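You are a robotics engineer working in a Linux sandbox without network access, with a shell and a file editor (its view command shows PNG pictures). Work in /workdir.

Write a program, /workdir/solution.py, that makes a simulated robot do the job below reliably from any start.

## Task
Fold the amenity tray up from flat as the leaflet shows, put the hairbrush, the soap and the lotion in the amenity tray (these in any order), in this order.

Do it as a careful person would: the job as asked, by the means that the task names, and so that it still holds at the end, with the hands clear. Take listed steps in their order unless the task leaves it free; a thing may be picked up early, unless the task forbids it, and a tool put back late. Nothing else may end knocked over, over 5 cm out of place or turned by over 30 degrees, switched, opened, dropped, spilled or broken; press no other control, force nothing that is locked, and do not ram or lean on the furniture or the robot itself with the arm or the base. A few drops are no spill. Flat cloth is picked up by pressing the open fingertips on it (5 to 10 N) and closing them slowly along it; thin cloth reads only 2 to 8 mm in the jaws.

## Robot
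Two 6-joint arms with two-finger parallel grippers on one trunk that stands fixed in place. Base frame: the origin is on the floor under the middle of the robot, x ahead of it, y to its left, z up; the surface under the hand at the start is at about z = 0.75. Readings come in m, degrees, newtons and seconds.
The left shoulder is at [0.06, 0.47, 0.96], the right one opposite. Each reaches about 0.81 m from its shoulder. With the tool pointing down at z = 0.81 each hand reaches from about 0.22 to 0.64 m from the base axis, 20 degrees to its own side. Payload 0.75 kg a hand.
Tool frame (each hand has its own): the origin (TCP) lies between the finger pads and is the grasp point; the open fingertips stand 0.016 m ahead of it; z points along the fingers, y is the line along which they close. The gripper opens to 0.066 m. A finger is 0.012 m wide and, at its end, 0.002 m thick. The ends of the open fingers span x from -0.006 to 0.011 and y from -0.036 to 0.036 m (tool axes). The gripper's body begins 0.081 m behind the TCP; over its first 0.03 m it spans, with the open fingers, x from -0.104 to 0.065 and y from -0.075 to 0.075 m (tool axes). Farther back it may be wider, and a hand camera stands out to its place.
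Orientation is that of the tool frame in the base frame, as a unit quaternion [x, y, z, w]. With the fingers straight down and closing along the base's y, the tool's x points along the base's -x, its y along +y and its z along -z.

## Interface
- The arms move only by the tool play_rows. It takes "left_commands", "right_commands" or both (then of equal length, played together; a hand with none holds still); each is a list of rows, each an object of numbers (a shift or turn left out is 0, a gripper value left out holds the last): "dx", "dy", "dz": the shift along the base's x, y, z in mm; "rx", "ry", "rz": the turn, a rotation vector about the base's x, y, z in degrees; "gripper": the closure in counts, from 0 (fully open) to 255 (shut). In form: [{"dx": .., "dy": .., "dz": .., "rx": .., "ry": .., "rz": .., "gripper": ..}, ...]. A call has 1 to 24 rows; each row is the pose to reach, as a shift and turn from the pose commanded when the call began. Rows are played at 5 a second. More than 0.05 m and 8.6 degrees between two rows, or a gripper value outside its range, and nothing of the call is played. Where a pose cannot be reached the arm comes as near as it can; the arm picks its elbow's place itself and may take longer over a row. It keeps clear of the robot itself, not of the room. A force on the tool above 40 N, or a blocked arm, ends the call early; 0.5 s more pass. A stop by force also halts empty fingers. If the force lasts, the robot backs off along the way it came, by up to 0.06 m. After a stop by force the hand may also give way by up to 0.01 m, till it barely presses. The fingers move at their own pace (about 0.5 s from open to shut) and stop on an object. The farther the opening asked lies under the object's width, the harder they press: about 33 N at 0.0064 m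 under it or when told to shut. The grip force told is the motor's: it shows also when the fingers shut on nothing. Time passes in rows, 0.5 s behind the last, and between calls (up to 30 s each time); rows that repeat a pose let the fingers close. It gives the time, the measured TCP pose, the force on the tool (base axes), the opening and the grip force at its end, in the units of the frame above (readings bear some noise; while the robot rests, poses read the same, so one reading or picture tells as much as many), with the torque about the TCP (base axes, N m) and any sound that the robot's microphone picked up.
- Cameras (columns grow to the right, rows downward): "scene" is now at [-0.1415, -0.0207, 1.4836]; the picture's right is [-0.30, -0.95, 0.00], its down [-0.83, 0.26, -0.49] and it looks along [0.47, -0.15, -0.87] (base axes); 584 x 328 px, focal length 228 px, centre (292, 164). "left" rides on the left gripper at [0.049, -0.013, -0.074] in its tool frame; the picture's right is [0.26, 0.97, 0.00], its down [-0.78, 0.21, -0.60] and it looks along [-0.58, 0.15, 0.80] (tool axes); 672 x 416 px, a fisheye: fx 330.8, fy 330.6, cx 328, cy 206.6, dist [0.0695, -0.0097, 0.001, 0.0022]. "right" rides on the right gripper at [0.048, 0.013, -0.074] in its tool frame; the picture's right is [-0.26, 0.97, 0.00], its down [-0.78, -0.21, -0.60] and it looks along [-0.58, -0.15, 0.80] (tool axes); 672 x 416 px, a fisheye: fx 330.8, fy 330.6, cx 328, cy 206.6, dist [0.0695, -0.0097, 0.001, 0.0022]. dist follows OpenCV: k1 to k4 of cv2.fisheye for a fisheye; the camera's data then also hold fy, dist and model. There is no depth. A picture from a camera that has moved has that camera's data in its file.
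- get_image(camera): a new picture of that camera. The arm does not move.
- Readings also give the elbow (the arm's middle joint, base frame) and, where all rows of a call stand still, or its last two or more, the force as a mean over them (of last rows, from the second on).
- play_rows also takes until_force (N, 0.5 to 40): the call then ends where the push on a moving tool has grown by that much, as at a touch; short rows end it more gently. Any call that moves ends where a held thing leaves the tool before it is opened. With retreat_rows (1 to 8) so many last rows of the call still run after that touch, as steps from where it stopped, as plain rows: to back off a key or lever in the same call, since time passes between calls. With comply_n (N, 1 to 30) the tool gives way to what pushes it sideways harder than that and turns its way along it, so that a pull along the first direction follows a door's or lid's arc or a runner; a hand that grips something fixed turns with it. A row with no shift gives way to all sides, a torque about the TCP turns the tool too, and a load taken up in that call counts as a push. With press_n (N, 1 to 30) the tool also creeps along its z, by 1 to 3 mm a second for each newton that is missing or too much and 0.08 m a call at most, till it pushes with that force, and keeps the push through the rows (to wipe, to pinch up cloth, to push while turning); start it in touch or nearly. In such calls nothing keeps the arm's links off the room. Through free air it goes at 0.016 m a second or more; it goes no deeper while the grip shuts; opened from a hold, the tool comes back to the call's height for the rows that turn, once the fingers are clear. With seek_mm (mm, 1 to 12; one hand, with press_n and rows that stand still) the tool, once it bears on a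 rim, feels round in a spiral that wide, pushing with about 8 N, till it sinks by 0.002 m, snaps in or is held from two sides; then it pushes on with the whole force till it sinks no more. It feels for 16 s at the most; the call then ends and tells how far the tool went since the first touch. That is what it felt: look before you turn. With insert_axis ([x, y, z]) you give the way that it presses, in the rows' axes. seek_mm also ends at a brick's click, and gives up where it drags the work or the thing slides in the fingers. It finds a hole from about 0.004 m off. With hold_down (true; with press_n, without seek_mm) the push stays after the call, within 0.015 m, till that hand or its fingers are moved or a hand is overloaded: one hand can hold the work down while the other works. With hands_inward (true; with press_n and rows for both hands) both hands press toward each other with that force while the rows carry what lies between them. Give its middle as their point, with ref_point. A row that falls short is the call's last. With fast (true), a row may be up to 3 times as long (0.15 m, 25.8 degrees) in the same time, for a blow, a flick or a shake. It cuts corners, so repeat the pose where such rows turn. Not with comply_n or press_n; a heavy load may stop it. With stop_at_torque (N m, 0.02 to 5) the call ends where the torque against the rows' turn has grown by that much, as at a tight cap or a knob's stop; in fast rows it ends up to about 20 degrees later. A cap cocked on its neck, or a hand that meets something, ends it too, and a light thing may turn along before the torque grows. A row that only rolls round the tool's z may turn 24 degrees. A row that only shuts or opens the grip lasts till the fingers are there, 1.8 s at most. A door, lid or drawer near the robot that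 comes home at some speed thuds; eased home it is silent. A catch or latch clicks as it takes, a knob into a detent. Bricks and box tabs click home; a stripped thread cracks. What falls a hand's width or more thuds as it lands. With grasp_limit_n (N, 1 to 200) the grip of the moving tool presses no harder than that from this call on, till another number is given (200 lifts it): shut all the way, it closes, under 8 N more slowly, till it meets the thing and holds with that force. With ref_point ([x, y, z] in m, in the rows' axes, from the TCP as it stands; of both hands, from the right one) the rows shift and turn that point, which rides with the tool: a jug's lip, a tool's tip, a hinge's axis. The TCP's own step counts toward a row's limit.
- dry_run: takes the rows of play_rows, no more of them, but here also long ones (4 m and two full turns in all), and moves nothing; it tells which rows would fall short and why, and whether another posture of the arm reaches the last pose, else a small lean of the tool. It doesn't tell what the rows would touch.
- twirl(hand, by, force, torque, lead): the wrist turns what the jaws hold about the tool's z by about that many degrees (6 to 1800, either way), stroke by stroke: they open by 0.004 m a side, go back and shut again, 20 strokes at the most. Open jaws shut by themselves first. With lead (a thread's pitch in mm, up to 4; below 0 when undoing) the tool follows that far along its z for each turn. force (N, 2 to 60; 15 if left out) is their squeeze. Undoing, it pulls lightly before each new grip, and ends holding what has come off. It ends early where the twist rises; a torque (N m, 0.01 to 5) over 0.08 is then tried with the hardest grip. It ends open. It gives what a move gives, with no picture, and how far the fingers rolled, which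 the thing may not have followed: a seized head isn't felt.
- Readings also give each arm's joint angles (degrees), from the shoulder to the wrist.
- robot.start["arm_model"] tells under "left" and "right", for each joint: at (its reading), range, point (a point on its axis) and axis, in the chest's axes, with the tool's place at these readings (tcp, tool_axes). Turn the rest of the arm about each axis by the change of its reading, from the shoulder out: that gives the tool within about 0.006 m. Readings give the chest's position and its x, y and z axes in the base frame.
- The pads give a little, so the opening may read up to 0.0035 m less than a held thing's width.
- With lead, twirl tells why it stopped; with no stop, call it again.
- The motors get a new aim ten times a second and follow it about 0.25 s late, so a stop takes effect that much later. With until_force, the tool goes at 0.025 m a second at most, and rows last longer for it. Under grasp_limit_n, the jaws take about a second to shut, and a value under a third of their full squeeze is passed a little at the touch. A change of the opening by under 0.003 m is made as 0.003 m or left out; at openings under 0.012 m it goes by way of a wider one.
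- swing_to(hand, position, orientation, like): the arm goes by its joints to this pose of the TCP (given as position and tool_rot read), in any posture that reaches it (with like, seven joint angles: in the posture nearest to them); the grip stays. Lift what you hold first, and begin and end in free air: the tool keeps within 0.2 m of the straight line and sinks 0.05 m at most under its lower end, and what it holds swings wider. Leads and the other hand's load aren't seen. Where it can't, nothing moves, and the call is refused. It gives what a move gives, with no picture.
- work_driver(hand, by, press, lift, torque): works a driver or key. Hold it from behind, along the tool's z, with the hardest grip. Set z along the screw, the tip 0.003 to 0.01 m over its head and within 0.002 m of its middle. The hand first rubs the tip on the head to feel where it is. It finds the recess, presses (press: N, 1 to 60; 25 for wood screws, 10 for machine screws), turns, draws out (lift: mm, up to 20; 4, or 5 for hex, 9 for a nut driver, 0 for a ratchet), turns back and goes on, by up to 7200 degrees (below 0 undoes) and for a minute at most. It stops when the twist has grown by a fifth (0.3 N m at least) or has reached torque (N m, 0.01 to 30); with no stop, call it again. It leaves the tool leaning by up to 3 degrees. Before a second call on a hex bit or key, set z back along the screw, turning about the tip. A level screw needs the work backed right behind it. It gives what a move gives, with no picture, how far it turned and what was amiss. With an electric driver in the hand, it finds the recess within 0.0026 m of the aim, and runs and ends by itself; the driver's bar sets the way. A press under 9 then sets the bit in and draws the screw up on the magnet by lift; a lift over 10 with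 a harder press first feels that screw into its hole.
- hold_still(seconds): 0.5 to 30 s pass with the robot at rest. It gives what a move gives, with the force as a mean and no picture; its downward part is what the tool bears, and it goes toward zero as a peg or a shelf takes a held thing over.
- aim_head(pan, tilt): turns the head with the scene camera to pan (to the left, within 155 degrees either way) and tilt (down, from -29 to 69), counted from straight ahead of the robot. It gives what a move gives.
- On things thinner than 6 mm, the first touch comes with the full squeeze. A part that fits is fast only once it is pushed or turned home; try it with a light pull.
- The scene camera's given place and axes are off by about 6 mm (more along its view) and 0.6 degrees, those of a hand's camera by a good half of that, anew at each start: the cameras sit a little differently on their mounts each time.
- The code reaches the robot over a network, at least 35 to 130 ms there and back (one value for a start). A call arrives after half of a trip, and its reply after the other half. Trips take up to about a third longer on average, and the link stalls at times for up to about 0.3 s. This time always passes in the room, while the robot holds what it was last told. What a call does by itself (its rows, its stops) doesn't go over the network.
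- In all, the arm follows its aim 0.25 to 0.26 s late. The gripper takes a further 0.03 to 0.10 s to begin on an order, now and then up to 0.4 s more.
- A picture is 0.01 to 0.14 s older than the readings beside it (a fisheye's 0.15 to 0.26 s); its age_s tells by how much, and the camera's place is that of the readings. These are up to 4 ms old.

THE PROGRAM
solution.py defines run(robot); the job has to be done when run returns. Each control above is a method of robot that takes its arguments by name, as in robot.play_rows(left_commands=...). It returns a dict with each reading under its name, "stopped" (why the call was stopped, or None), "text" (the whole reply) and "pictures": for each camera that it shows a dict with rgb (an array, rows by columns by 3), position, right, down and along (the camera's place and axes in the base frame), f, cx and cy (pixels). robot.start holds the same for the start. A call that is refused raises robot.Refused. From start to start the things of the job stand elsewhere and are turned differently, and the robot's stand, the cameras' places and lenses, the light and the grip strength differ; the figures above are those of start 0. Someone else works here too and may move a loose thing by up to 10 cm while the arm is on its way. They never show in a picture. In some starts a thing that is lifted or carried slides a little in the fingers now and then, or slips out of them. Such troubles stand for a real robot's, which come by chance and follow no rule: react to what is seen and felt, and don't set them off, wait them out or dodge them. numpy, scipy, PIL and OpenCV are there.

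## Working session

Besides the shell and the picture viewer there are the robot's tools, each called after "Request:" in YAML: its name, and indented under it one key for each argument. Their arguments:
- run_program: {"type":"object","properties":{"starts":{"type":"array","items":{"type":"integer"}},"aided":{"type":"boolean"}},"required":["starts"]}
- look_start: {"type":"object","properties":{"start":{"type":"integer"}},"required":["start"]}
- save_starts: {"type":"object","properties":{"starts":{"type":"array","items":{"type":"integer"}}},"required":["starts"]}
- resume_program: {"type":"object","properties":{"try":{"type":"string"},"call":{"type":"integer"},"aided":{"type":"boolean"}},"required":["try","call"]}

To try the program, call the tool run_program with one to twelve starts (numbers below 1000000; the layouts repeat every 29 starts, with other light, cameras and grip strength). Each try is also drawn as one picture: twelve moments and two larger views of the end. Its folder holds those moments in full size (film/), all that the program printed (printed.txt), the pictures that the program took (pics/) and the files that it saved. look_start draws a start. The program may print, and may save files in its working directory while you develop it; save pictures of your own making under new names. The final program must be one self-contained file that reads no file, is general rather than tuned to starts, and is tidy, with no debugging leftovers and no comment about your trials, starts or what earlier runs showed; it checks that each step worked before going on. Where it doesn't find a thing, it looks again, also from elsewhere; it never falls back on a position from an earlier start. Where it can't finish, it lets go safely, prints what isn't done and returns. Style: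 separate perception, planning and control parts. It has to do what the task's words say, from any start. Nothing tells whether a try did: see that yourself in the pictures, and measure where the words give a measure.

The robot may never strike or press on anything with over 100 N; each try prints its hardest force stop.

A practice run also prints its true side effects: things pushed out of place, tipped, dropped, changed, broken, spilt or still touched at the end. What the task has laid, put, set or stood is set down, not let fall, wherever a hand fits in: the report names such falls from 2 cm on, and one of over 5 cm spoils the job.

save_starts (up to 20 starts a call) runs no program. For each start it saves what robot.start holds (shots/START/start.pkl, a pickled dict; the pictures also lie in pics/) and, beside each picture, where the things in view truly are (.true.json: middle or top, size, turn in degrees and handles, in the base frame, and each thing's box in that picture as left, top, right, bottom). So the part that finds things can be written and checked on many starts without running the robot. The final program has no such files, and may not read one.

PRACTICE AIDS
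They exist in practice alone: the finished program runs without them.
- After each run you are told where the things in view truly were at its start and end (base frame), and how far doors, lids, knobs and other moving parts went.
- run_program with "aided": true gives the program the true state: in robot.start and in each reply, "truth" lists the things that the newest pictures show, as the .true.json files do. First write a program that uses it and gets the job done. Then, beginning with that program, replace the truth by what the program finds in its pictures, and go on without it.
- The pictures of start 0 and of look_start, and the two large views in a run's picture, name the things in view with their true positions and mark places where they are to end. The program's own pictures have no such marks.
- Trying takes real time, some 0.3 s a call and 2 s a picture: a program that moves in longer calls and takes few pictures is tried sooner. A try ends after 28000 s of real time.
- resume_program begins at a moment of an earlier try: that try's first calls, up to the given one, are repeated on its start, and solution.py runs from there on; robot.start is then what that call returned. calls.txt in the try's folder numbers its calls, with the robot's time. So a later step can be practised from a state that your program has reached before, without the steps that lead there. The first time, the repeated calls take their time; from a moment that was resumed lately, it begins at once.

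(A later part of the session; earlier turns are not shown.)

```bash
cd /workdir; cat dev/p5_control.py dev/p6_lookout.py; cat dev/aid.py; cat dev/e1.py
```

```text
# ======================================================================================
# Control
# ======================================================================================

ROW_KEYS = ("dx", "dy", "dz", "rx", "ry", "rz")
MAX_ROWS = 24
FULL_GRIP = 200
TIP_TO_TCP = Pose(p=(0, 0, -TIP_AHEAD))


class Arm:
    """One arm's state, and the commands that take it to true poses in spite of sag and friction."""

    def __init__(self, name, start):
        self.name = name
        chest = np.round(start["chest position"], 3)
        self.nominal = self.chain = Chain.from_model(start["arm_model"][name], chest)
        self.read(start)
        self.nominal_mount = self.mount = self.reported.inverse() @ reported_camera(start["pictures"][name])
        self.commanded = self.reported
        self.aim = Waypoint(self.pose, self.opening)
        self.slack = np.zeros(6)
        self.adrift = True

    def read(self, reply):
        R = Rotation.from_quat(reply[self.name + "_tool_rot"]).as_matrix()
        self.reported = Pose(R, np.array(reply[self.name + "_position"]) * 1000 + TIP_AHEAD * R[:, 2])
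        self.joints = self.nominal.solve(self.reported)
        self.opening = reply[self.name + "_gripper_width"] * 1000
        self.force = np.array(reply[self.name + "_wrist_force"])

    @property
    def pose(self):
        return self.chain.pose(self.joints)

    def command_for(self, waypoint):
        """The pose to command for the next waypoint, which becomes the arm's aim."""
        joints = self.chain.solve(waypoint.pose)
        self.slack = np.clip(self.slack + (joints - self.chain.solve(self.aim.pose)) / 0.04, -1, 1)
        self.aim = waypoint
        gravity, per_newton = self.nominal.loads(joints, Y * waypoint.aside)
        pushing = per_newton @ waypoint.push
        friction = (FRICTION + FRICTION_PER_NM * np.abs(gravity - pushing)) * self.slack
        return self.nominal.pose(joints - SAG_PER_NM * gravity + GIVE_PER_NM * pushing + friction)

    def recalibrate(self, chain, mount):
        self.aim = replace(self.aim, pose=chain.pose(self.chain.solve(self.aim.pose)))
        self.chain, self.mount = chain, mount

    def lose_track(self):
        """After a call that ended early the robot takes the measured pose for the commanded one."""
        self.commanded = self.reported
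        self.aim = Waypoint(self.pose, self.opening)
        self.adrift = True

    def rows_for(self, waypoints):
        origin = self.commanded @ TIP_TO_TCP
        rows = []
        for waypoint in waypoints:
            self.commanded = self.command_for(waypoint)
            row = dict(zip(ROW_KEYS, map(float, origin.step_to(self.commanded @ TIP_TO_TCP))))
            row["gripper"] = int(round(255 * np.clip(1 - waypoint.opening / FULL_OPENING, 0, 1)))
            rows.append(row)
        return rows

    def steps_along(self, waypoints, stride):
        """Waypoints no farther apart than the stride, from the present aim on."""
        steps, last = [], self.aim
        for goal in waypoints:
            goal = replace(goal, opening=last.opening if goal.opening is None else goal.opening)
            way = last.pose.step_to(goal.pose)
            length = np.linalg.norm(way[:3]) + 1.3 * np.linalg.norm(goal.push - last.push)
            swing = np.abs(self.chain.solve(goal.pose) - self.chain.solve(last.pose)).max()
            count = int(np.ceil(max(length / stride, np.linalg.norm(way[3:]) / min(6.0, stride), min(swing, 160) / 9, 1)))
            for share in np.arange(1, count + 1) / count:
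                steps.append(Waypoint(last.pose.nudged(way * share), last.opening + share * (goal.opening - last.opening),
                                      last.push + share * (goal.push - last.push), goal.aside))
            last = goal
        return steps


class Rig:
    """The robot's arms, cameras and microphone."""

    def __init__(self, robot):
        self.robot = robot
        self.left, self.right = self.arms = [Arm(name, robot.start) for name in ("left", "right")]
        self.reply = robot.start
        self.heard_click = False
        self.head_error = np.zeros(3)

    def call(self, control, **arguments):
        """Calls a control; raises a setback if that ends early."""
        try:
            self.reply = getattr(self.robot, control)(**arguments)
        except self.robot.Refused as refusal:
            raise Setback(f"the robot refused a move ({refusal})") from refusal
        text = self.reply["text"]
        self.heard_click |= bool(re.search("heard.*click", text))
        stop = self.reply["stopped"] or ("out of reach" if "out of reach" in text else "")
        for arm in self.arms:
            arm.read(self.reply)
            if stop and (arm.name + "_commands" in arguments or f"({arm.name} hand)" in text):
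                arm.lose_track()
        if "left the tool" in stop:
            raise Slip(int((re.findall(r"row (\d+)", stop) or [MAX_ROWS])[0]))
        if stop:
            raise Setback(f"a move was stopped ({stop})")

    def wait(self, seconds):
        self.call("hold_still", seconds=seconds)

    def anchor_commands(self, arm):
        """Repeats the present pose as an absolute command, from which the following rows are counted."""
        arm.commanded = arm.command_for(Waypoint(arm.pose, arm.aim.opening))
        tcp = arm.commanded @ TIP_TO_TCP
        self.call("swing_to", hand=arm.name, position=(tcp.p / 1000).tolist(),
                  orientation=Rotation.from_matrix(tcp.R).as_quat().tolist(),
                  like=list(self.reply[arm.name + "_joint angles"]))
        arm.adrift = False

    def move(self, arm, *waypoints, stride=20.0, laden=False, **options):
        """Follows the waypoints with at most stride between two rows.

        Card that gives way under the fingers ends a call just as a slip does; unless the hand is laden, it goes on.
        """
        steps, slips = arm.steps_along(waypoints, stride), 0
        if not all(arm.chain.reaches(step.pose) for step in steps[len(steps) // 4:]):
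            raise Setback(f"the {arm.name} arm cannot follow the path")
        while steps:
            batch, steps = steps[:MAX_ROWS], steps[MAX_ROWS:]
            try:
                self.call("play_rows", **{arm.name + "_commands": arm.rows_for(batch)}, **options)
            except Slip as slip:
                slips += 1
                if laden or slips > 4:
                    raise
                steps = arm.steps_along(batch[min(slip.row, len(batch)) - 1:], 20.0) + steps

    def grip(self, arm, opening, rows=2, **options):
        arm.aim = replace(arm.aim, opening=opening)
        self.move(arm, *[arm.aim] * rows, **options)

    def ease(self, arm, press):
        """Takes the squeeze off the fingers and, at the same moment, most of the push off the hand."""
        arm.aim = replace(arm.aim, push=unit(arm.aim.push) * press)
        self.grip(arm, min(FULL_OPENING, arm.opening + 1.5), rows=1, grasp_limit_n=FULL_GRIP)

    def fly(self, arm, pose, opening, obstacles):
        """Goes to a pose through free air."""
        if arm.adrift:
            self.anchor_commands(arm)
        other, = (other for other in self.arms if other is not arm)
        obstacles = np.vstack([obstacles, hand_skin(other.pose, other.opening)])
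        self.move(arm, *plan_flight(arm.chain, arm.aim.pose, pose, opening, obstacles), stride=30.0)

    def back_off(self, arm):
        """Takes the force off a hand, lets go and draws the hand out of whatever it is in."""
        self.move(arm, Waypoint(arm.pose, arm.opening), stride=40.0)
        self.grip(arm, min(FULL_OPENING, arm.opening + 14), grasp_limit_n=FULL_GRIP)
        self.move(arm, *plan_retreat(arm.chain, arm.aim.pose), stride=12.0)

    def look(self, arm):
        self.wait(0.5)
        picture = self.robot.get_image(camera=arm.name)["pictures"][arm.name]
        view = View(picture, arm.pose @ arm.mount)
        view.hide([arm.pose(piece) for piece in finger_pieces(arm.opening)], 3)
        return view

    def aim_head(self, pan, tilt):
        self.call("aim_head", pan=pan, tilt=tilt)

    def look_with_head(self):
        self.wait(0.5)
        picture = self.robot.get_image(camera="scene")["pictures"]["scene"]
        return View(picture, reported_camera(picture).shifted(-self.head_error))


# ======================================================================================
# Looking for things
# ======================================================================================

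HEAD_AIMS = [(0, 55), (-25, 52), (25, 52), (0, 42), (0, 66)]


class Lookout:
    """Finds the things with the robot's cameras and keeps the scene up to date."""

    def __init__(self, rig):
        self.rig = rig
        self.scene = None

    def fly(self, arm, pose, opening=FULL_OPENING, without=()):
        self.rig.fly(arm, pose, opening, self.scene.everything(without))

    def rest(self, *arms):
        for arm in arms:
            if np.linalg.norm(arm.aim.pose.p - rest_pose(arm.chain).p) > 30:
                self.fly(arm, rest_pose(arm.chain))

    def survey(self):
        """A first scene from the head's pictures: the blank and the two cartons."""
        for arm in self.rig.arms:
            self.rig.fly(arm, rest_pose(arm.chain), FULL_OPENING, np.zeros((0, 3)))
        for pan, tilt in HEAD_AIMS:
            self.rig.aim_head(pan, tilt)
            view = self.rig.look_with_head()
            blank, cartons = find_blank(view, on_table(Tray(Pose()), y=100), 520), find_cartons(view)
            if blank and cartons:
                self.scene = Scene(Bench(view, blank, cartons, 90), blank, cartons)
                return
        raise Setback("the flat tray and the toiletries are not to be seen")

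    def calibrate(self):
        """Measures both arms' errors on the flat blank, which has to lie still meanwhile."""
        self.survey()
        blank, sightings, finger_fits = self.scene.tray, [], {}
        for arm in self.rig.arms:
            views, count = [], len(sightings)
            for pose in viewpoints(arm.chain, arm.mount, blank.pose.p, 250, self.scene.everything(), CALIBRATION_VIEWS):
                self.fly(arm, pose)
                views.append(self.rig.look(arm))
                if fit := place_camera(views[-1], blank):
                    sightings.append(Sighting(arm.name, arm.joints, *fit))
                if len(sightings) == count + 7:
                    break
            if len(sightings) < count + 4:
                raise Setback(f"the {arm.name} hand's camera does not see the flat tray well")
            finger_fits[arm.name] = locate_mount(views, arm.mount, arm.opening)
            self.rest(arm)
        after = self.rig.look_with_head()
        again = find_blank(after, blank, 130)
        if not again or np.abs(again.skin() - blank.skin()).max() > 5:
            raise Setback("the flat tray was moved while it was being measured")
        chains, mounts, pose = calibrate({arm.name: arm.nominal for arm in self.rig.arms},
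                                         {arm.name: arm.nominal_mount for arm in self.rig.arms},
                                         finger_fits, sightings, blank.pose)
        for arm in self.rig.arms:
            arm.recalibrate(chains[arm.name], mounts[arm.name])
        self.rig.head_error += blank.pose.p - pose.p
        after.camera = after.camera.shifted(pose.p - blank.pose.p)
        cartons = find_cartons(after) or list(self.scene.items.values())
        self.scene = Scene(Bench(after, blank.at(pose), cartons, 90), blank.at(pose), cartons)
        self.overview = after

    def views_of(self, arm, target, distance, count=2):
        self.rest(*(other for other in self.rig.arms if other is not arm and not other.aim.push.any()))
        views = []
        for pose in itertools.islice(viewpoints(arm.chain, arm.mount, target, distance, self.scene.everything(), PAIR_VIEWS), count):
            self.fly(arm, pose)
            views.append(self.rig.look(arm))
        return views

    def places_to_look(self, thing):
        """Where a thing was, then where the head sees something like it, then places round about."""
        yield thing.pose.p
        self.rest(*self.rig.arms)
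        for score, guess in candidates(self.rig.look_with_head(), [thing], 300, 180, 2):
            if score > 0.2:
                yield guess.pose.p
        for angle in range(0, 360, 90):
            yield thing.pose.p + 110 * heading(angle)

    def sight_tray(self, ranges=None):
        """Measures where the tray lies and the angles of the creases that may have changed."""
        arm, guess = self.rig.left, self.scene.tray
        for place in self.places_to_look(guess):
            for _ in range(2):
                views = self.views_of(arm, place, 250)
                if not views:
                    break
                tray, wrong = find_tray(views, guess, place, ranges)
                if wrong > GOOD_FIT and rides_along(views):
                    raise Setback("the tray clings to the hand")
                if wrong > 3 * GOOD_FIT or np.linalg.norm(tray.pose.p - place) > 160:
                    break
                if np.linalg.norm(tray.pose.p - place) < 45:
                    self.scene.tray = tray
                    return tray
                guess, place = tray, tray.pose.p
        raise Setback("the tray is not to be seen")

    def hover(self, arm, waypoint):
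        """Brings a hand to a waypoint in the tray's frame and checks the tray from there."""
        self.fly(arm, self.scene.tray.pose @ waypoint.pose, waypoint.opening)
        self.confirm_tray(arm)

    def confirm_tray(self, arm):
        """Checks from close by that the tray still lies where it did, or very nearly."""
        old = self.scene.tray
        tray, wrong = measure([self.rig.look(arm)], old, TRAY_NUDGE)
        shift = np.abs(tray.skin() - old.skin()).max()
        if wrong > 2 * GOOD_FIT or shift > 14:
            raise Setback("the tray has moved")
        if shift > 5:
            self.scene.tray = tray


# ---------------- dev helpers ----------------
import re, pickle, base64, zlib, traceback, time
np.set_printoptions(precision=1, suppress=True, linewidth=200)
GAUGE=[Pose()];LOG=[];VIEWS=[];TRUTH={}
def say(*a): LOG.append(' '.join(f'{x:.1f}' if isinstance(x,float) else str(x) for x in a))
TN={('wall',1):'back wall',('wall',-1):'front wall'}
for _e,_n in((1,'right'),(-1,'left')):
    TN.update({('ear',_e,1):_n+' back ear',('ear',_e,-1):_n+' front ear',('outer',_e):_n+' outer wall',('top',_e):_n+' wall top',('inner',_e):_n+' inner wall'})
def true_tray(T,like=None):
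    if 'amenity tray' not in T: return None
    t=T['amenity tray'];tray=Tray(Pose.level(t['centre'][0]*1000,t['centre'][1]*1000,750,t['yaw']))
    tray=tray.with_folds({k:T['amenity tray '+n]['now'] if 'amenity tray '+n in T else np.nan for k,n in TN.items()})
    A=[0j];B=[complex(*t['centre'][:2])*1000];P=Tray(Pose(),{k:np.nan_to_num(v) for k,v in tray.folds.items()}).panel_poses()
    for k,n in TN.items():
        par=PANELS[k].parent;ok=True
        while par!='floor': ok&=np.isfinite(tray.folds[par]);par=PANELS[par].parent
        if 'amenity tray '+n in T and ok:
            A.append(complex(*P[k](PANELS[k].hinge+(Y*83.7*k[2] if k[0]=='ear' else 0))[:2]));B.append(complex(*T['amenity tray '+n]['pivot'][:2])*1000)
    A=np.array(A);B=np.array(B);a=np.angle(((B-B.mean())*np.conj(A-A.mean())).sum()+3000*np.exp(1j*np.radians(t['yaw'])));c=B.mean()-A.mean()*np.exp(1j*a)
    tray.pose=Pose.level(c.real,c.imag,750,np.degrees(a))
    if like is not None and abs(wrap(like.yaw-tray.pose.yaw))>90:
        tray=Tray(tray.pose@Pose.level(0,0,0,180),{k:tray.folds[(k[0],*[-v for v in k[1:]])] for k in CREASES})
    if like is not None: tray.pose=GAUGE[0]@tray.pose
    tray.tilt=t.get('tilt');tray.z=t['centre'][2]*1000
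    return tray
def show(t):
    if t is None: return 'none'
    f=lambda *k:'%.0f'%t.folds[k]
    return f"[{t.pose.p[0]:.1f} {t.pose.p[1]:.1f} {t.pose.yaw:.1f}{' tilt %s'%t.tilt if getattr(t,'tilt',0) else ''}] W {f('wall',1)},{f('wall',-1)} "+' '.join(f"{'+' if e>0 else '-'}(e {f('ear',e,1)},{f('ear',e,-1)} o {f('outer',e)},{f('top',e)},{f('inner',e)})" for e in SIDES)
class Spy:
    def __init__(s,robot,n=0): s.r=robot;s.start=robot.start;s.Refused=robot.Refused;s.n=n;s.note(robot.start)
    def note(s,r):
        if r.get('truth') is not None: TRUTH.clear();TRUTH.update({t['name']:t for t in r['truth']})
    def __getattr__(s,k):
        if k.startswith('__'): raise AttributeError(k)
        def f(**kw):
            s.n+=1;r=getattr(s.r,k)(**kw);s.note(r)
            extra=[l for l in r['text'].split('\n') if not l.startswith(('clock','left_','right_','chest','head','left joints','right joints','taken','every row','stops so far'))]
            if extra or r.get('stopped'): say(f'  #{s.n}',' | '.join(extra)[:200],'>>',(r.get('stopped') or '')[:80])
            return r
        return f
def snap(rig,cam,tag=''):
    if cam=='scene': p=rig.robot.get_image(camera='scene')['pictures']['scene'];v=View(p,reported_camera(p))
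    else: v=rig.look(getattr(rig,cam))
    cv2.imwrite(f'v{rig.robot.n:04d}_{tag}.png',v.rgb[...,::-1]);return v
def status(rig,tray,tag,arm=None):
    t=true_tray(TRUTH,tray.pose);s=''
    if arm:
        inv=(t or tray).pose.inverse();s=f' tip {inv(arm.pose((3.2,0,0)))} err {inv.R@(arm.pose.p-arm.aim.pose.p)} F {inv.R@arm.force} w {arm.opening:.1f}'
    say(f'#{rig.robot.n}',tag,show(t)+s);return t
def plain(o):
    if isinstance(o,dict): return {k:plain(v) for k,v in o.items()}
    if isinstance(o,(list,tuple)): return type(o)(plain(v) for v in o)
    if type(o).__name__ in globals() and hasattr(o,'__dict__'): return {'__c':type(o).__name__,**{k:plain(v) for k,v in vars(o).items() if k not in('robot','smooth','teal','rig','overview')}}
    return o
def fancy(o):
    if isinstance(o,dict):
        d={k:fancy(v) for k,v in o.items()}
        if '__c' in d:
            x=object.__new__(globals()[d.pop('__c')]);x.__dict__.update(d)
            if isinstance(x,Rig): x.arms=[x.left,x.right]
            if isinstance(x,Rig): x.__dict__.setdefault('heard_click',False)
            if isinstance(x,Arm): x.__dict__.setdefault('adrift',False)
            return x
        return d
    if isinstance(o,(list,tuple)): return type(o)(fancy(v) for v in o)
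    return o
def checkpoint(rig,**kw):
    rig.reply={k:v for k,v in rig.reply.items() if k!='pictures'}
    pickle.dump(plain(dict(rig=rig,n=rig.robot.n,G=GAUGE[0],**kw)),open(f'cp{rig.robot.n}.pkl','wb'))
def restore(robot):
    d=fancy(pickle.loads(zlib.decompress(base64.b64decode(STATE))));robot.n=d['n'];d['rig'].robot=robot;d['lk'].rig=d['rig'];GAUGE[0]=d.get('G',GAUGE[0]);return d
def run(robot):
    t0=time.time();spy=Spy(robot);SPY[:]=[spy]
    try: experiment(spy)
    except Exception: say(traceback.format_exc()[-1100:])
    say('calls',spy.n,'real',time.time()-t0)
    open('log.txt','w').write('\n'.join(LOG)+'\n')
    if VIEWS: pickle.dump(VIEWS,open('views.pkl','wb'))
SPY=[]
def gauge(tray):
    GAUGE[0]=Pose();t=true_tray(TRUTH,tray.pose)
    if t: GAUGE[0]=tray.pose@t.pose.inverse();say('gauge',t.pose.step_to(tray.pose)[[0,1,5]])
def diff(tray):
    t=true_tray(TRUTH,tray.pose)
    return 'no truth' if t is None else f'err {(t.pose.inverse()@tray.pose).p[:2]} {wrap(tray.pose.yaw-t.pose.yaw):.1f} T {short(show(t))}'
def folds(t): return short(show(t).split(']')[1])
def short(s): return re.sub(r' ?[+-]\(e (-?[01]|nan),(-?[01]|nan) o (-?[01]|nan),(-?[01]|nan),(-?[01]|nan)\)','',s)
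def wrapm(cls,name,after=None,before=None):
    f=getattr(cls,name) if not isinstance(cls,dict) else cls[name]
    def g(*a,**k):
        if before: before(*a,**k)
        try: r=f(*a,**k)
        except Setback as e: say(f'#{SPY[0].n} !!',name,e);raise
        if after: after(r,*a,**k)
        return r
    if isinstance(cls,dict): cls[name]=g
    else: setattr(cls,name,g)
def keep(v,rig,arm=None):
    v.n=SPY[0].n;VIEWS.append(dict(n=v.n,jpg=None,cam=arm.name if arm else 'scene',view={k:plain(x) for k,x in vars(v).items() if k not in('smooth','teal','rgb','hidden')},hidden=zlib.compress(v.hidden.tobytes()),png=cv2.imencode('.png',v.rgb[...,::-1])[1].tobytes(),truth=dict(TRUTH),G=plain(GAUGE[0]),tool=plain(arm.pose) if arm else None,opening=arm.opening if arm else None))
wrapm(Rig,'look',keep);wrapm(Rig,'look_with_head',keep)
FITS=[]
def _m(r,views,guess,play,ranges=None):
    FITS.append(r[1]);VIEWS.append(dict(fit=[v.n for v in views],guess=plain(guess),play=play,ranges=ranges,result=plain(r[0]),wrong=r[1]))
wrapm(globals(),'measure',_m)
def fits(): s=' '.join('%.3f'%w for w in FITS[-3:]);FITS.clear();return s
wrapm(Lookout,'sight_tray',lambda r,*a,**k:say(f'#{SPY[0].n} sight',fits(),diff(r),'|',folds(r)))
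wrapm(Lookout,'confirm_tray',lambda r,*a,**k:VERBOSE[0] and say(f'#{SPY[0].n} confirm',fits(),diff(a[0].scene.tray).split(' T ')[0]))
def _c(r,lk):
    gauge(lk.scene.tray);say('head err',lk.rig.head_error,'front',lk.scene.bench.front)
    for a in lk.rig.arms: say(a.name,a.chain.zero-a.nominal.zero,a.nominal_mount.step_to(a.mount))
wrapm(Lookout,'calibrate',_c)
wrapm(globals(),'place_camera',lambda r,*a:r is None and say('no fit',SPY[0].n,fits()))
def armstate(rig,arm,tray):
    inv=tray.pose.inverse();i=lambda v:'%.0f,%.0f,%.0f'%tuple(v)
    return f'tip {i(inv(arm.pose((3.2,0,0))))} e {i(inv.R@(arm.pose.p-arm.aim.pose.p))} F {i(inv.R@arm.force)} w {arm.opening:.1f}/{arm.aim.opening:.0f} G {rig.reply[arm.name+"_grasp_force"]:.0f}'
VERBOSE=[0];PART=[lambda t:'W %.0f,%.0f'%(t.folds['wall',1],t.folds['wall',-1])]
def detail(s):
    t=true_tray(TRUTH,s.tray.pose);say(f'  #{SPY[0].n}',armstate(s.rig,s.worker,s.tray),*([PART[0](t),'slid %.0f,%.0f'%tuple((s.tray.pose.inverse()@t.pose).p[:2]),t.tilt or ''] if t else []))
_follow=Folder.follow
def follow(s,ws,**k):
    if not VERBOSE[0] or len(ws)<=VERBOSE[0]: _follow(s,ws,**k);return VERBOSE[0] and s.worker.aim.push.any() and detail(s)
    for i in range(0,len(ws),VERBOSE[0]): _follow(s,ws[i:i+VERBOSE[0]],**k);detail(s)
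Folder.follow=follow
wrapm(Folder,'stroke',lambda r,s,jaw,angle,*a,**k:say(f'#{SPY[0].n} stroke at',jaw.frame.p[:2],jaw.lean,'from',float(angle),'to',float(r)))
CP=[None]
def autocp(rig,**kw):
    wrapm(Lookout,'sight_tray',lambda r,*a,**k:checkpoint(rig,**kw))
def trace(job):
    PART[0]=lambda t:folds(t).split(' -(')[0]
    for n in 'drag carry hold_down fold_ear raise_flap roll_flap seat_flap press_ridge'.split():
        wrapm(Folder,n,lambda r,s,*a,n=n,**k:(say(n,[x for x in a if isinstance(x,(int,str))]),detail(s),LOG.append(LOG.pop(-2)+LOG.pop())))
    for n in 'raise_walls close_end'.split(): wrapm(Folder,n)
    wrapm(Rig,'back_off',lambda r,s,a:say('backed off',a.name))
    wrapm(Folder,'hold_down',lambda r,s,h:say('  holder',(s.tray.pose.inverse()@s.holder.aim.pose).p,'lean %.0f'%np.degrees(np.arccos(-s.holder.aim.pose.R[2,2])),'F',s.holder.force))
    autocp(job.rig,lk=job.lookout)
def resumed(robot):
    d=restore(robot);job=Job.__new__(Job);job.rig,job.lookout=d['rig'],d['lk'];job.folder=Folder(job.rig,job.lookout);return job
def experiment(robot):
    job=Job(robot);trace(job);lk=job.lookout;rig=job.rig
    job.measure()
    try:
        mid=np.mean([i.pose.p for i in lk.scene.items.values()],axis=0)
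        lk.views_of(rig.right,mid,250);T=dict(TRUTH)
        for it in ITEMS:
            if it.name in T: lk.views_of(rig.right,GAUGE[0](np.array(T[it.name]['centre'])*1000),200)
        lk.rest(rig.right)
    except Setback as e: say('views',e)
    checkpoint(rig,lk=lk)
    job.raise_walls();job.close_end();job.close_end();lk.rest(*rig.arms);rig.look_with_head();checkpoint(rig,lk=lk);say('FOLDED')
```

```bash
cd /workdir; cat dev/p4_planning.py
```

```text
# ======================================================================================
# Planning
# ======================================================================================

class Setback(Exception):
    """A step did not go as planned, or cannot be planned."""


class Slip(Setback):
    """What the fingers held has left them."""

    def __init__(self, row):
        super().__init__("what the fingers held has left them")
        self.row = row


@dataclass
class Waypoint:
    """A pose of the fingertips, with the opening and the force that they are to exert there.

    aside is how far along the tool's y from their middle that force acts.
    """
    pose: Pose
    opening: float = None
    push: np.ndarray = field(default_factory=lambda: np.zeros(3))
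    aside: float = 0.0

    def raised(self, by):
        return Waypoint(self.pose.shifted(Z * by), self.opening)


def placed(frame, waypoints):
    return [replace(w, pose=frame @ w.pose, push=frame.R @ w.push) for w in waypoints]


def tool_at(point, z, x):
    """The pose that has the middle between the fingertips at a point."""
    R = axes_from(z, x)
    return Pose(R, point - R[:, 0] * TIP_MIDDLE)


def leaning(toward, angle):
    """Where the fingers point when the hand leans toward a side."""
    return -Z * cosd(angle) - toward * sind(angle)


def heading(angle):
    return vec(cosd(angle), sind(angle), 0)


def reachable(chain, waypoints, margin=8.0):
    """Whether an arm can pass through the waypoints without unwinding its wrist."""
    if not all(chain.reaches(w.pose, margin) for w in waypoints):
        return False
    return np.abs(np.diff([chain.solve(w.pose) for w in waypoints], axis=0)).max(initial=0) < 150


def clearance(waypoints, points, fingers=True):
    return min(hand_gap(w.pose, w.opening, points, fingers) for w in waypoints)


def first(options, failure):
    for option in options:
        return option
    raise Setback(failure)


class Scene:
    """What is known of the table and the things on it."""

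    def __init__(self, bench, tray, items):
        self.bench, self.tray, self.items = bench, tray, {item.name: item for item in items}

    def surroundings(self, without=()):
        """Points on everything but the tray."""
        return np.vstack([self.bench.fixed, *(item.skin() for name, item in self.items.items() if name not in without)])

    def everything(self, without=()):
        return np.vstack([self.surroundings(without), self.tray.skin()])

    def room_gauge(self):
        """Gives a function that tells how much room the tray would have on the table at some poses."""
        points = self.surroundings([item.name for item in self.items.values() if holds(self.tray, item)])
        tree = cKDTree(points[points[:, 2] < TABLE + 30, :2])
        outline = self.tray.at(Pose()).skin()[::2]
        return lambda *poses: min(tree.query(pose(outline)[:, :2], distance_upper_bound=40)[0].min(initial=40)
                                  for pose in poses)


def holds(tray, item):
    """Whether an item lies within the walls of the folded tray and low in it."""
    local = tray.pose.inverse()(np.vstack(item.solids()))
    return np.all(np.abs(local[:, :2]) < (EAR_HINGE, WALL_HINGE + 5)) and local[:, 2].min() < 12


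# ---- Free flight and looking ----------------------------------------------------------

def rest_pose(chain):
    return Pose(axes_from(-Z, -X), (270, chain.shoulder.p[1], TABLE + 260))


def plan_flight(chain, start, goal, opening, obstacles):
    """Waypoints through free air: straight if that is clear, else higher or nearer to the shoulder."""
    def room(poses):
        return min(min(hand_gap(pose, opening, obstacles), hand_skin(pose, opening)[:, 2].min() - TABLE) for pose in poses)

    def withdrawn(pose, up, back):
        return pose.shifted(Z * up + back * unit((chain.shoulder.p - pose.p) * (1, 1, 0)))

    needed = min(12.0, room([start, goal]) - 1)
    routes = [[]] + [[withdrawn(start, up, back), withdrawn(goal, up, back)]
                     for back in (0, 50, 110) for up in (30, 70, 120)] + [[withdrawn(start, 90, 50), rest_pose(chain)]]
    best = None
    for route in routes:
        stops = [start, *route, goal]
        poses = [pose for a, b in zip(stops, stops[1:]) for pose in chain.way(a, b)]
        if all(chain.reaches(pose) for pose in poses):
            gap = room(poses)
            if gap >= needed:
                return [Waypoint(pose, opening) for pose in poses]
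            best = max(best or (gap, poses), (gap, poses), key=lambda pair: pair[0])
    if best is None or best[0] < min(3.0, needed - 3):
        raise Setback("there is no clear way for the hand")
    return [Waypoint(pose, opening) for pose in best[1]]


def plan_retreat(chain, start):
    """Waypoints back along the fingers and up, to above the tray's rim."""
    rise = max(0.0, TABLE + 110 - start.p[2])
    back = start.shifted(-start.R[:, 2] * min(rise, 12) + Z * min(rise, 4))
    for inward in (0, 20, 50, 90):
        up = back.shifted(Z * rise + inward * unit((chain.shoulder.p - start.p) * (1, 1, 0)))
        if chain.reaches(up):
            return [Waypoint(back), Waypoint(up)]
    return [Waypoint(back)]


def viewpoint(chain, mount, target, distance, roll, obstacles, side=0.0, lean=5.0):
    """A pose from which a hand's camera sees the target ahead of its open fingers; None if there is none.

    The hand leans toward its shoulder as far as it has to, and by side to the left of that.
    """
    inward = unit((chain.shoulder.p - target) * (1, 1, 0))
    sight = unit(vec(-0.56, -0.1 * np.sign(mount.p[1]), 0.82))
    for farther, angle in itertools.product((0, 50, 110), np.arange(lean, 62, 6)):
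        z = turn(inward * side) @ leaning(inward, angle)
        R = axes_from(z, turn(Z * roll) @ inward)
        pose = Pose(R, target - R @ (sight * (distance + farther) + mount.p))
        steep = -(R @ sight)[2] > 0.55
        if (steep and pose.p[2] > TABLE + 85 and chain.reaches(pose, 14)
                and hand_gap(pose, FULL_OPENING, obstacles) > 22):
            return pose
    return None


def viewpoints(chain, mount, target, distance, obstacles, wishes):
    """Those of the wished views (roll, side, lean) that can be had."""
    poses = (viewpoint(chain, mount, target, distance, roll, obstacles, side, lean) for roll, side, lean in wishes)
    return (pose for pose in poses if pose is not None)


CALIBRATION_VIEWS = [(0, 0, -20), (-55, 15, 5), (-110, 0, 20), (0, 25, 5), (55, -15, 5), (110, 0, 20), (0, -25, 5),
                     (-140, 10, 30), (140, -10, 30), (-30, -10, 0), (30, 10, 0), (-80, -15, 10), (80, 15, 10)]
PAIR_VIEWS = [(-40, 0, -13), (40, 0, -13), (0, 20, -13), (0, -20, -13), (-90, 0, 0), (90, 0, 0), (-140, 0, 20), (140, 0, 20)]


# ---- Raising a panel from the table with one hand --------------------------------------

HOOKED = 30.0  # From this angle on, a panel's edge stays on the finger without being gripped.
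CLOSING = 36.0  # From this angle between a panel and the jaws on, closing them folds it.


@dataclass
class Jaw:
    """The fingers set across a crease: one is anchored behind it, the other works the panel beyond it.

    The frame, given in the tray's, lies under the crease with y toward the panel. The hand tilts about the anchored fingertip;
    it may also lean along the crease, on the fingertips' corners.
    """
    frame: Pose
    flip: int
    width: float
    lean: float = 0.0

    def at(self, anchor, tilt, span, opening=None, press=0.0, lift=0.0, grip=0.0):
        """The arm takes over as much of the grip's force as would make the anchored finger slip."""
        push = self.frame.R @ vec(0, -max(0.0, grip - press / 2), -press)
        middle = vec(0, -anchor, CARD + lift) + vec(0, cosd(tilt), sind(tilt)) * span / 2
        corner = Pose.about(X * (TIP_MIDDLE - TIP_HALF_WIDTH * np.sign(self.lean)), Y * self.lean)
        return Waypoint(self.frame @ tool_at(middle, leaning(-Y, tilt), self.flip * X) @ corner,
                        span if opening is None else max(0.0, opening), push, self.flip * span / 2)

    def anchor(self, angle):
        """How far behind the crease the one finger can stand while the other clears the panel's edge."""
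        return min(46.0, FULL_OPENING - 3.2 - self.width * cosd(angle) - CARD / 2 * sind(angle))

    def span(self, anchor, tilt, angle):
        """The opening at which the working finger touches the panel."""
        face = (np.linspace(0, self.width, 200)[:, None] * vec(cosd(angle), sind(angle))
                + CARD / 2 * vec(sind(angle), -cosd(angle) - 1) + (anchor, 0))
        depth = face @ vec(-sind(tilt), cosd(tilt))
        return (face @ vec(cosd(tilt), sind(tilt)) - 0.1 * depth)[depth >= min(0, depth.max())].max()

    def profile(self, anchor, angle, tilt, most, goal):
        """Pairs of the panel's angle and the hand's tilt: the edge is levered up till the jaws can close on it."""
        pairs = [(angle, tilt)]
        depth = self.width * sind(angle - tilt) - anchor * sind(tilt)
        while angle - tilt < CLOSING + 4 and tilt < most:
            tilt = min(tilt + 2.5, most)
            angle = tilt + np.degrees(np.arcsin((depth + anchor * sind(tilt)) / self.width))
            pairs.append((angle, tilt))
        if pairs[0][0] > HOOKED and angle - tilt >= CLOSING:
            most = max(tilt, min(most, 42))
            top = goal if anchor > 32 else min(134, most + 84 + max(0, anchor - 18))
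            pairs += [(a, min(most, tilt + 0.7 * max(0, a - max(angle, tilt + 55))))
                      for a in np.linspace(angle, top, int((top - angle) / 3.5) + 2)[1:]]
        return pairs

    def stroke(self, anchor, profile, grip):
        """Waypoints along a profile; with a grip, the fingers keep to the edge with that force while they lever it."""
        angles, tilts = np.transpose(profile)
        spans = vec(*(self.span(anchor, tilt, angle) - 0.5 for angle, tilt in profile))
        squeezes = 14 if grip else np.interp(angles, (110, 145), (3.5, 9))
        presses = np.interp(angles, (20, 60, 115, 145), (27, 22, 18, 24))
        return [self.at(anchor, *values, grip=grip)
                for values in zip(tilts, spans, np.minimum.accumulate(spans - squeezes), presses)]

    def release(self, anchor, profile):
        """Waypoints that let the panel spring back while the card is still held down.

        The hand comes upright before it rises, as card clings to a fingertip that has pressed it at a slant.
        """
        back = [(angle, tilt) for angle, tilt in profile[::-2] if angle - tilt > CLOSING + 10] or profile[-1:]
        spans = [min(FULL_OPENING, self.span(anchor, tilt, angle) + 2) for angle, tilt in back]
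        return [*(self.at(anchor, tilt, span, press=8) for (_, tilt), span in zip(back, spans)),
                self.at(anchor, back[-1][1], FULL_OPENING, press=4), self.at(anchor, back[-1][1] / 2, FULL_OPENING, press=2),
                self.at(anchor, 0, FULL_OPENING)]

    def stance(self, pose, opening):
        """The anchor and the tilt that a pose in the tray's frame amounts to."""
        local = self.frame.inverse() @ pose
        tilt = bearing(*-self.flip * local.R[1:, 1])
        return opening / 2 * cosd(tilt) - local(X * TIP_MIDDLE)[1], tilt


HOVER = 75.0


FLAP_JAW = Jaw(Pose.level(TOP_HINGE, 0, 0, -90), -1, FLAP_WIDTH)


def wall_jaw(chain, tray, side, surroundings, margin=8.0):
    """How the hand can be set on a long wall so that it can make all its strokes; None if it cannot."""
    for wanted, lean in ((margin + 14, 0), (margin + 14, 10), (margin, 0), (margin, 10), (margin, 17)):
        options = []
        for station, flip, sign in itertools.product((0, 30, -30, 60, -60), SIDES, SIDES if lean else [0]):
            jaw = Jaw(Pose.level(station, side * WALL_HINGE, 0, 90 - 90 * side), flip, WALL_WIDTH, sign * lean)
            keys = placed(tray.pose, [jaw.at(15, -3, 66, lift=HOVER), *(jaw.at(15, tilt, 62) for tilt in (-3, 20, 28, 34, 40, 46)),
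                                      *(jaw.at(46, tilt, 66 - tilt) for tilt in (42, 34, 27, 20, 0))])
            if reachable(chain, keys, wanted) and clearance(keys, surroundings) > 12 + margin / 2:
                options.append((abs(station) + abs(chain.solve(keys[0].pose)[5]) / 10, jaw))
        if options:
            return min(options, key=lambda option: option[0])[1]
    return None


def wall_profile(jaw, tray, side, anchor, tilt, goal):
    """The farthest stroke that keeps the hand's body off the other long wall."""
    other = tray.skin(without=[name for name in PANELS if name != ("wall", -side)])
    angle = max(0.0, tray.folds["wall", side])
    for most in (46, 42, 38, 35, 32, 29) if angle > 6 else (27,):
        profile = jaw.profile(anchor, angle, tilt, most, goal)
        if clearance(jaw.stroke(anchor, profile, 0), other, fingers=False) > 4.5:
            break
    return profile


def plan_drag(chain, scene):
    """The hand's place on the flat blank and the shortest shift after which both long walls can be raised."""
    tray, room, surroundings = scene.tray, scene.room_gauge(), scene.surroundings()
    needed = min(14.0, room(tray.pose) - 1)
    shifts = sorted(box_corners(np.arange(-160, 161, 20), np.arange(-160, 261, 20), [0]), key=np.linalg.norm)
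    inward = unit((chain.shoulder.p - tray.pose.p) * (1, 1, 0))

    def options():
        for margin, shift in itertools.product((22, 14), shifts[1:]):
            goal = tray.at(tray.pose.shifted(shift))
            if not scene.bench.carries(goal.pose) or room(*(tray.pose.shifted(shift * k / 4) for k in range(1, 5))) < needed:
                continue
            if all(wall_jaw(chain, goal, side, surroundings, margin) for side in SIDES):
                for lean in (0, 12, 24, 36):
                    press = Waypoint(tool_at(tray.pose.p + Z * CARD, leaning(inward, lean), inward), 60.0)
                    keys = [press.raised(HOVER), press, Waypoint(press.pose.shifted(shift), 60.0)]
                    if reachable(chain, keys, 20) and clearance(keys, surroundings) > 12:
                        yield press, shift

    return first(options(), "the blank cannot be brought within reach")


# ---- Closing the end at the tray's +x; all waypoints are in the tray's frame -------------

def ear_grip(side, angle, opening=0.0):
    up, inward = vec(0, side * cosd(89), sind(89)), vec(0, -side * sind(89), cosd(89))
    along = X * cosd(angle) + inward * sind(angle)
    point = vec(EAR_HINGE, side * WALL_HINGE, CARD / 2) + 22 * up + 31 * along
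    return Waypoint(tool_at(point, side * along * sind(10) - up * cosd(10), -side * along), opening)


def ear_swing(side, start, end):
    return [ear_grip(side, angle) for angle in np.linspace(start, end, int(abs(end - start) / 5.5) + 2)[1:]]


def astride(x, z, lean, span, squeeze=0.0, push=(0, 0), outer=False):
    """Both fingers in the tray's middle plane; x and z are those of the inner fingertip, or of the outer one."""
    middle = vec(x, 0, z) + vec(cosd(lean), 0, -sind(lean)) * (-span if outer else span) / 2
    return Waypoint(tool_at(middle, leaning(X, lean), Y), max(0.0, span - squeeze), vec(push[0], 0, push[1]))


def raising_pass():
    """The outer finger slides under the end's flap, stands it up and breaks the crease at its top."""
    def finger(x, z, lean, push=(0, 0)):
        return astride(x, z, lean, 50, push=push, outer=True)

    approach = [finger(215, 75, 55), finger(215, 10, 55)]
    slide = [finger(212, 2.5, 55), finger(190, 2.5, 55)]
    lift = [finger(OUTER_HINGE + r * cosd(a), 1.5 + r * sind(a), lean, (-sind(a), cosd(a)))
            for a, r, lean in ((12, 88, 55), (28, 78, 52), (45, 71, 48), (65, 68, 42), (88, 68, 36))]
    bend = [finger(OUTER_HINGE - 19.3 * sind(a), 49.5 + 19.3 * cosd(a), 32, (-4.7 * cosd(a), -4.7 * sind(a)))
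            for a in (15, 35, 55, 75, 95)]
    leave = [finger(86, 64, 32), finger(105, 72, 35), finger(135, 66, 40), finger(160, 55, 40),
             finger(200, 70, 40), finger(200, 110, 40)]
    return approach, slide, lift, bend, leave


def rolling_pass():
    """The fingers stand astride the end wall; the inner one rolls the flap over and pinches it home.

    The hand leans more and more while it pinches, which draws the flap up and its tabs off the floor.
    """
    approach = [astride(150, 115, 30, 46), astride(150, 84, 30, 46)]
    roll = [astride(122, 78, 30, 46), astride(84, 72, 30, 48, 0, (-1.3, 0)), astride(57, 57, 28, 49, 0, (-1.3, -1.3)),
            astride(55, 38, 20, 48, 0, (0, -2)), astride(60, 23, 10, 41, 1, (0, -2)), astride(68, 13, 1, 32, 1.5, (0, -0.7))]
    pinch = [astride(100, 12, lean, span, squeeze, outer=True)
             for lean, span, squeeze in ((-4, 27, 2), (-3, 25, 5), (1, 22, 8), (5, 18, 10), (8, 14, 14))]
    return approach, roll, pinch


def seating_grip(lean=0.0, opening=0.0, press=0.0):
    return Waypoint(tool_at(vec(94.5, 0, 12), leaning(X, lean), Y), opening, -press * Z)


def ridge_press(height=RIM_HEIGHT, press=0.0):
    return Waypoint(tool_at(vec(93, 0, height), -Z, -X), 56.0, -press * Z)


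def end_routines():
    """Key waypoints of each unbroken stretch of work on an end."""
    jaw = FLAP_JAW
    return [[jaw.at(10, -2, 66, lift=HOVER), jaw.at(10, -2, 66), jaw.at(10, 31, 62)],
            *([ear_grip(side, -45, 66).raised(HOVER), *(ear_grip(side, a) for a in (-45, 0, 45, 95, 125, 150))] for side in SIDES),
            sum(raising_pass(), [])[::2], sum(rolling_pass(), []) + [seating_grip(-12), seating_grip().raised(HOVER)],
            [ridge_press(), ridge_press().raised(50)]]


END_ROUTINES = end_routines()
WATCH = ear_grip(1, 0, FULL_OPENING).raised(HOVER)


def holding_poses(tray):
    """Where the shut fingers of the other hand can press the floor down meanwhile, the best first."""
    worker = np.vstack([hand_skin(w.pose, w.opening) for routine in END_ROUTINES for w in routine])
    worker, card = worker[worker[:, 0] < 60], tray.at(Pose()).skin(without=["floor"])
    found = []
    for x, y, lean, toward, roll in itertools.product((-16, -26, -36, -46, -58, -70), (0, -20, 20), range(15, 51, 5),
                                                      (180, 160, 140, 120, 200), range(0, 360, 45)):
        pose = tool_at(vec(x, y, CARD), leaning(heading(toward), lean), heading(toward + roll))
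        if pose(BODY_SKIN)[:, 2].min() > 12:
            gap = min(hand_gap(pose, 0, card) - 1, 6)
            if gap > 0 and (gap := min(gap, hand_gap(pose, 0, worker) - 5)) > 0:
                found.append((lean + 2 * max(0, -40 - x) + abs(y) / 4 - 5 * gap, Waypoint(pose, 0.0, Z * min(-15, x * 0.3))))
    return [hold for _, hold in sorted(found, key=lambda pair: pair[0])]


def plan_hold(chain, frame, holds, surroundings, margin=4.0):
    """The waypoint that holds the tray down and one above it to come from; None if there is none."""
    for hold in holds:
        if chain.spare_reach(frame @ hold.pose) > margin + 2:
            hold, = placed(frame, [hold])
            keys = [hold, Waypoint(hold.pose.shifted(-hold.pose.R[:, 2] * 40 + Z * 50), 0.0)]
            if reachable(chain, keys, margin) and clearance(keys, surroundings) > 6 + margin / 2:
                return keys
    return None


def workable(worker, holder, frame, holds, surroundings, margin):
    routines = [placed(frame, routine) for routine in END_ROUTINES]
    return (all(reachable(worker, routine, margin) for routine in routines)
            and plan_hold(holder, frame, holds, surroundings, margin) is not None
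            and all(clearance(routine, surroundings) > 4 + margin / 2 for routine in routines))


def work_poses(worker, holder, scene, holds):
    """Poses of the tray at which its +x end can be closed, the best first."""
    room, surroundings = scene.room_gauge(), scene.surroundings()
    grid = box_corners(np.arange(345, 540, 10), np.arange(45, 345, 10), np.arange(50, 111, 7.5))
    frames = (Pose.level(x, y, TABLE, yaw) for x, y, yaw in
              sorted(grid, key=lambda pose: np.linalg.norm((pose - (400, 130, 85)) * (1, 0.7, 1.5))))
    frames = [frame for frame in frames if scene.bench.carries(frame.shifted(-X * 5)) and room(frame) > 10]
    for margin in (18, 11, 6):
        for frame in frames:
            if room(frame) > margin and workable(worker, holder, frame, holds, surroundings, margin):
                yield frame


# ---- Carrying the tray by a long wall ----------------------------------------------------

def carrying_grips():
    return [Waypoint(tool_at(vec(station, side * WALL_HINGE, 26), leaning(X, lean), flip * X), 34.0)
            for station, lean in ((0, 0), (40, 0), (-40, 0), (35, 22), (-35, -22))
            for side, flip in itertools.product(SIDES, SIDES)]


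def plan_carry(chain, scene, goals):
    """A grip in the tray's frame and the tray's poses on a clear way to one of the goals."""
    start, room, surroundings = scene.tray.pose, scene.room_gauge(), scene.surroundings()
    needed = min(12.0, room(start) - 2)
    spots = box_corners(np.arange(380, 521, 35), np.arange(100, 381, 40), [TABLE])

    def way(goal, spot, swing):
        def slide(a, b, yaw):
            return [Pose.level(*p, yaw) for p in np.linspace(a, b, int(np.linalg.norm(b - a) / 20) + 2)[1:]]

        turning = [Pose.level(*spot, start.yaw + a) for a in np.linspace(0, swing, int(abs(swing) / 5) + 2)[1:]]
        return [start, *slide(start.p, spot, start.yaw), *turning, *slide(spot, goal.p, goal.yaw)]

    def options():
        for goal in goals:
            swing = wrap(goal.yaw - start.yaw)
            swings = [swing, swing - 360 * np.sign(swing)] if abs(swing) > 110 else [swing]
            detours = sorted([goal.p, start.p, *spots], key=lambda p: np.linalg.norm(p - start.p) + np.linalg.norm(p - goal.p))
            for spot, swing in itertools.product(detours[:24], swings):
                poses = way(goal, spot, swing)
                if room(*poses[::2]) < needed:
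                    continue
                for grip in carrying_grips():
                    keys = [Waypoint(pose @ grip.pose, grip.opening) for pose in [*poses[::4], goal]]
                    keys = [keys[0].raised(HOVER), *keys, keys[-1].raised(HOVER)]
                    if reachable(chain, keys) and clearance(keys, surroundings) > 10:
                        yield grip, poses

    return first(options(), "there is no clear way for the tray")
```

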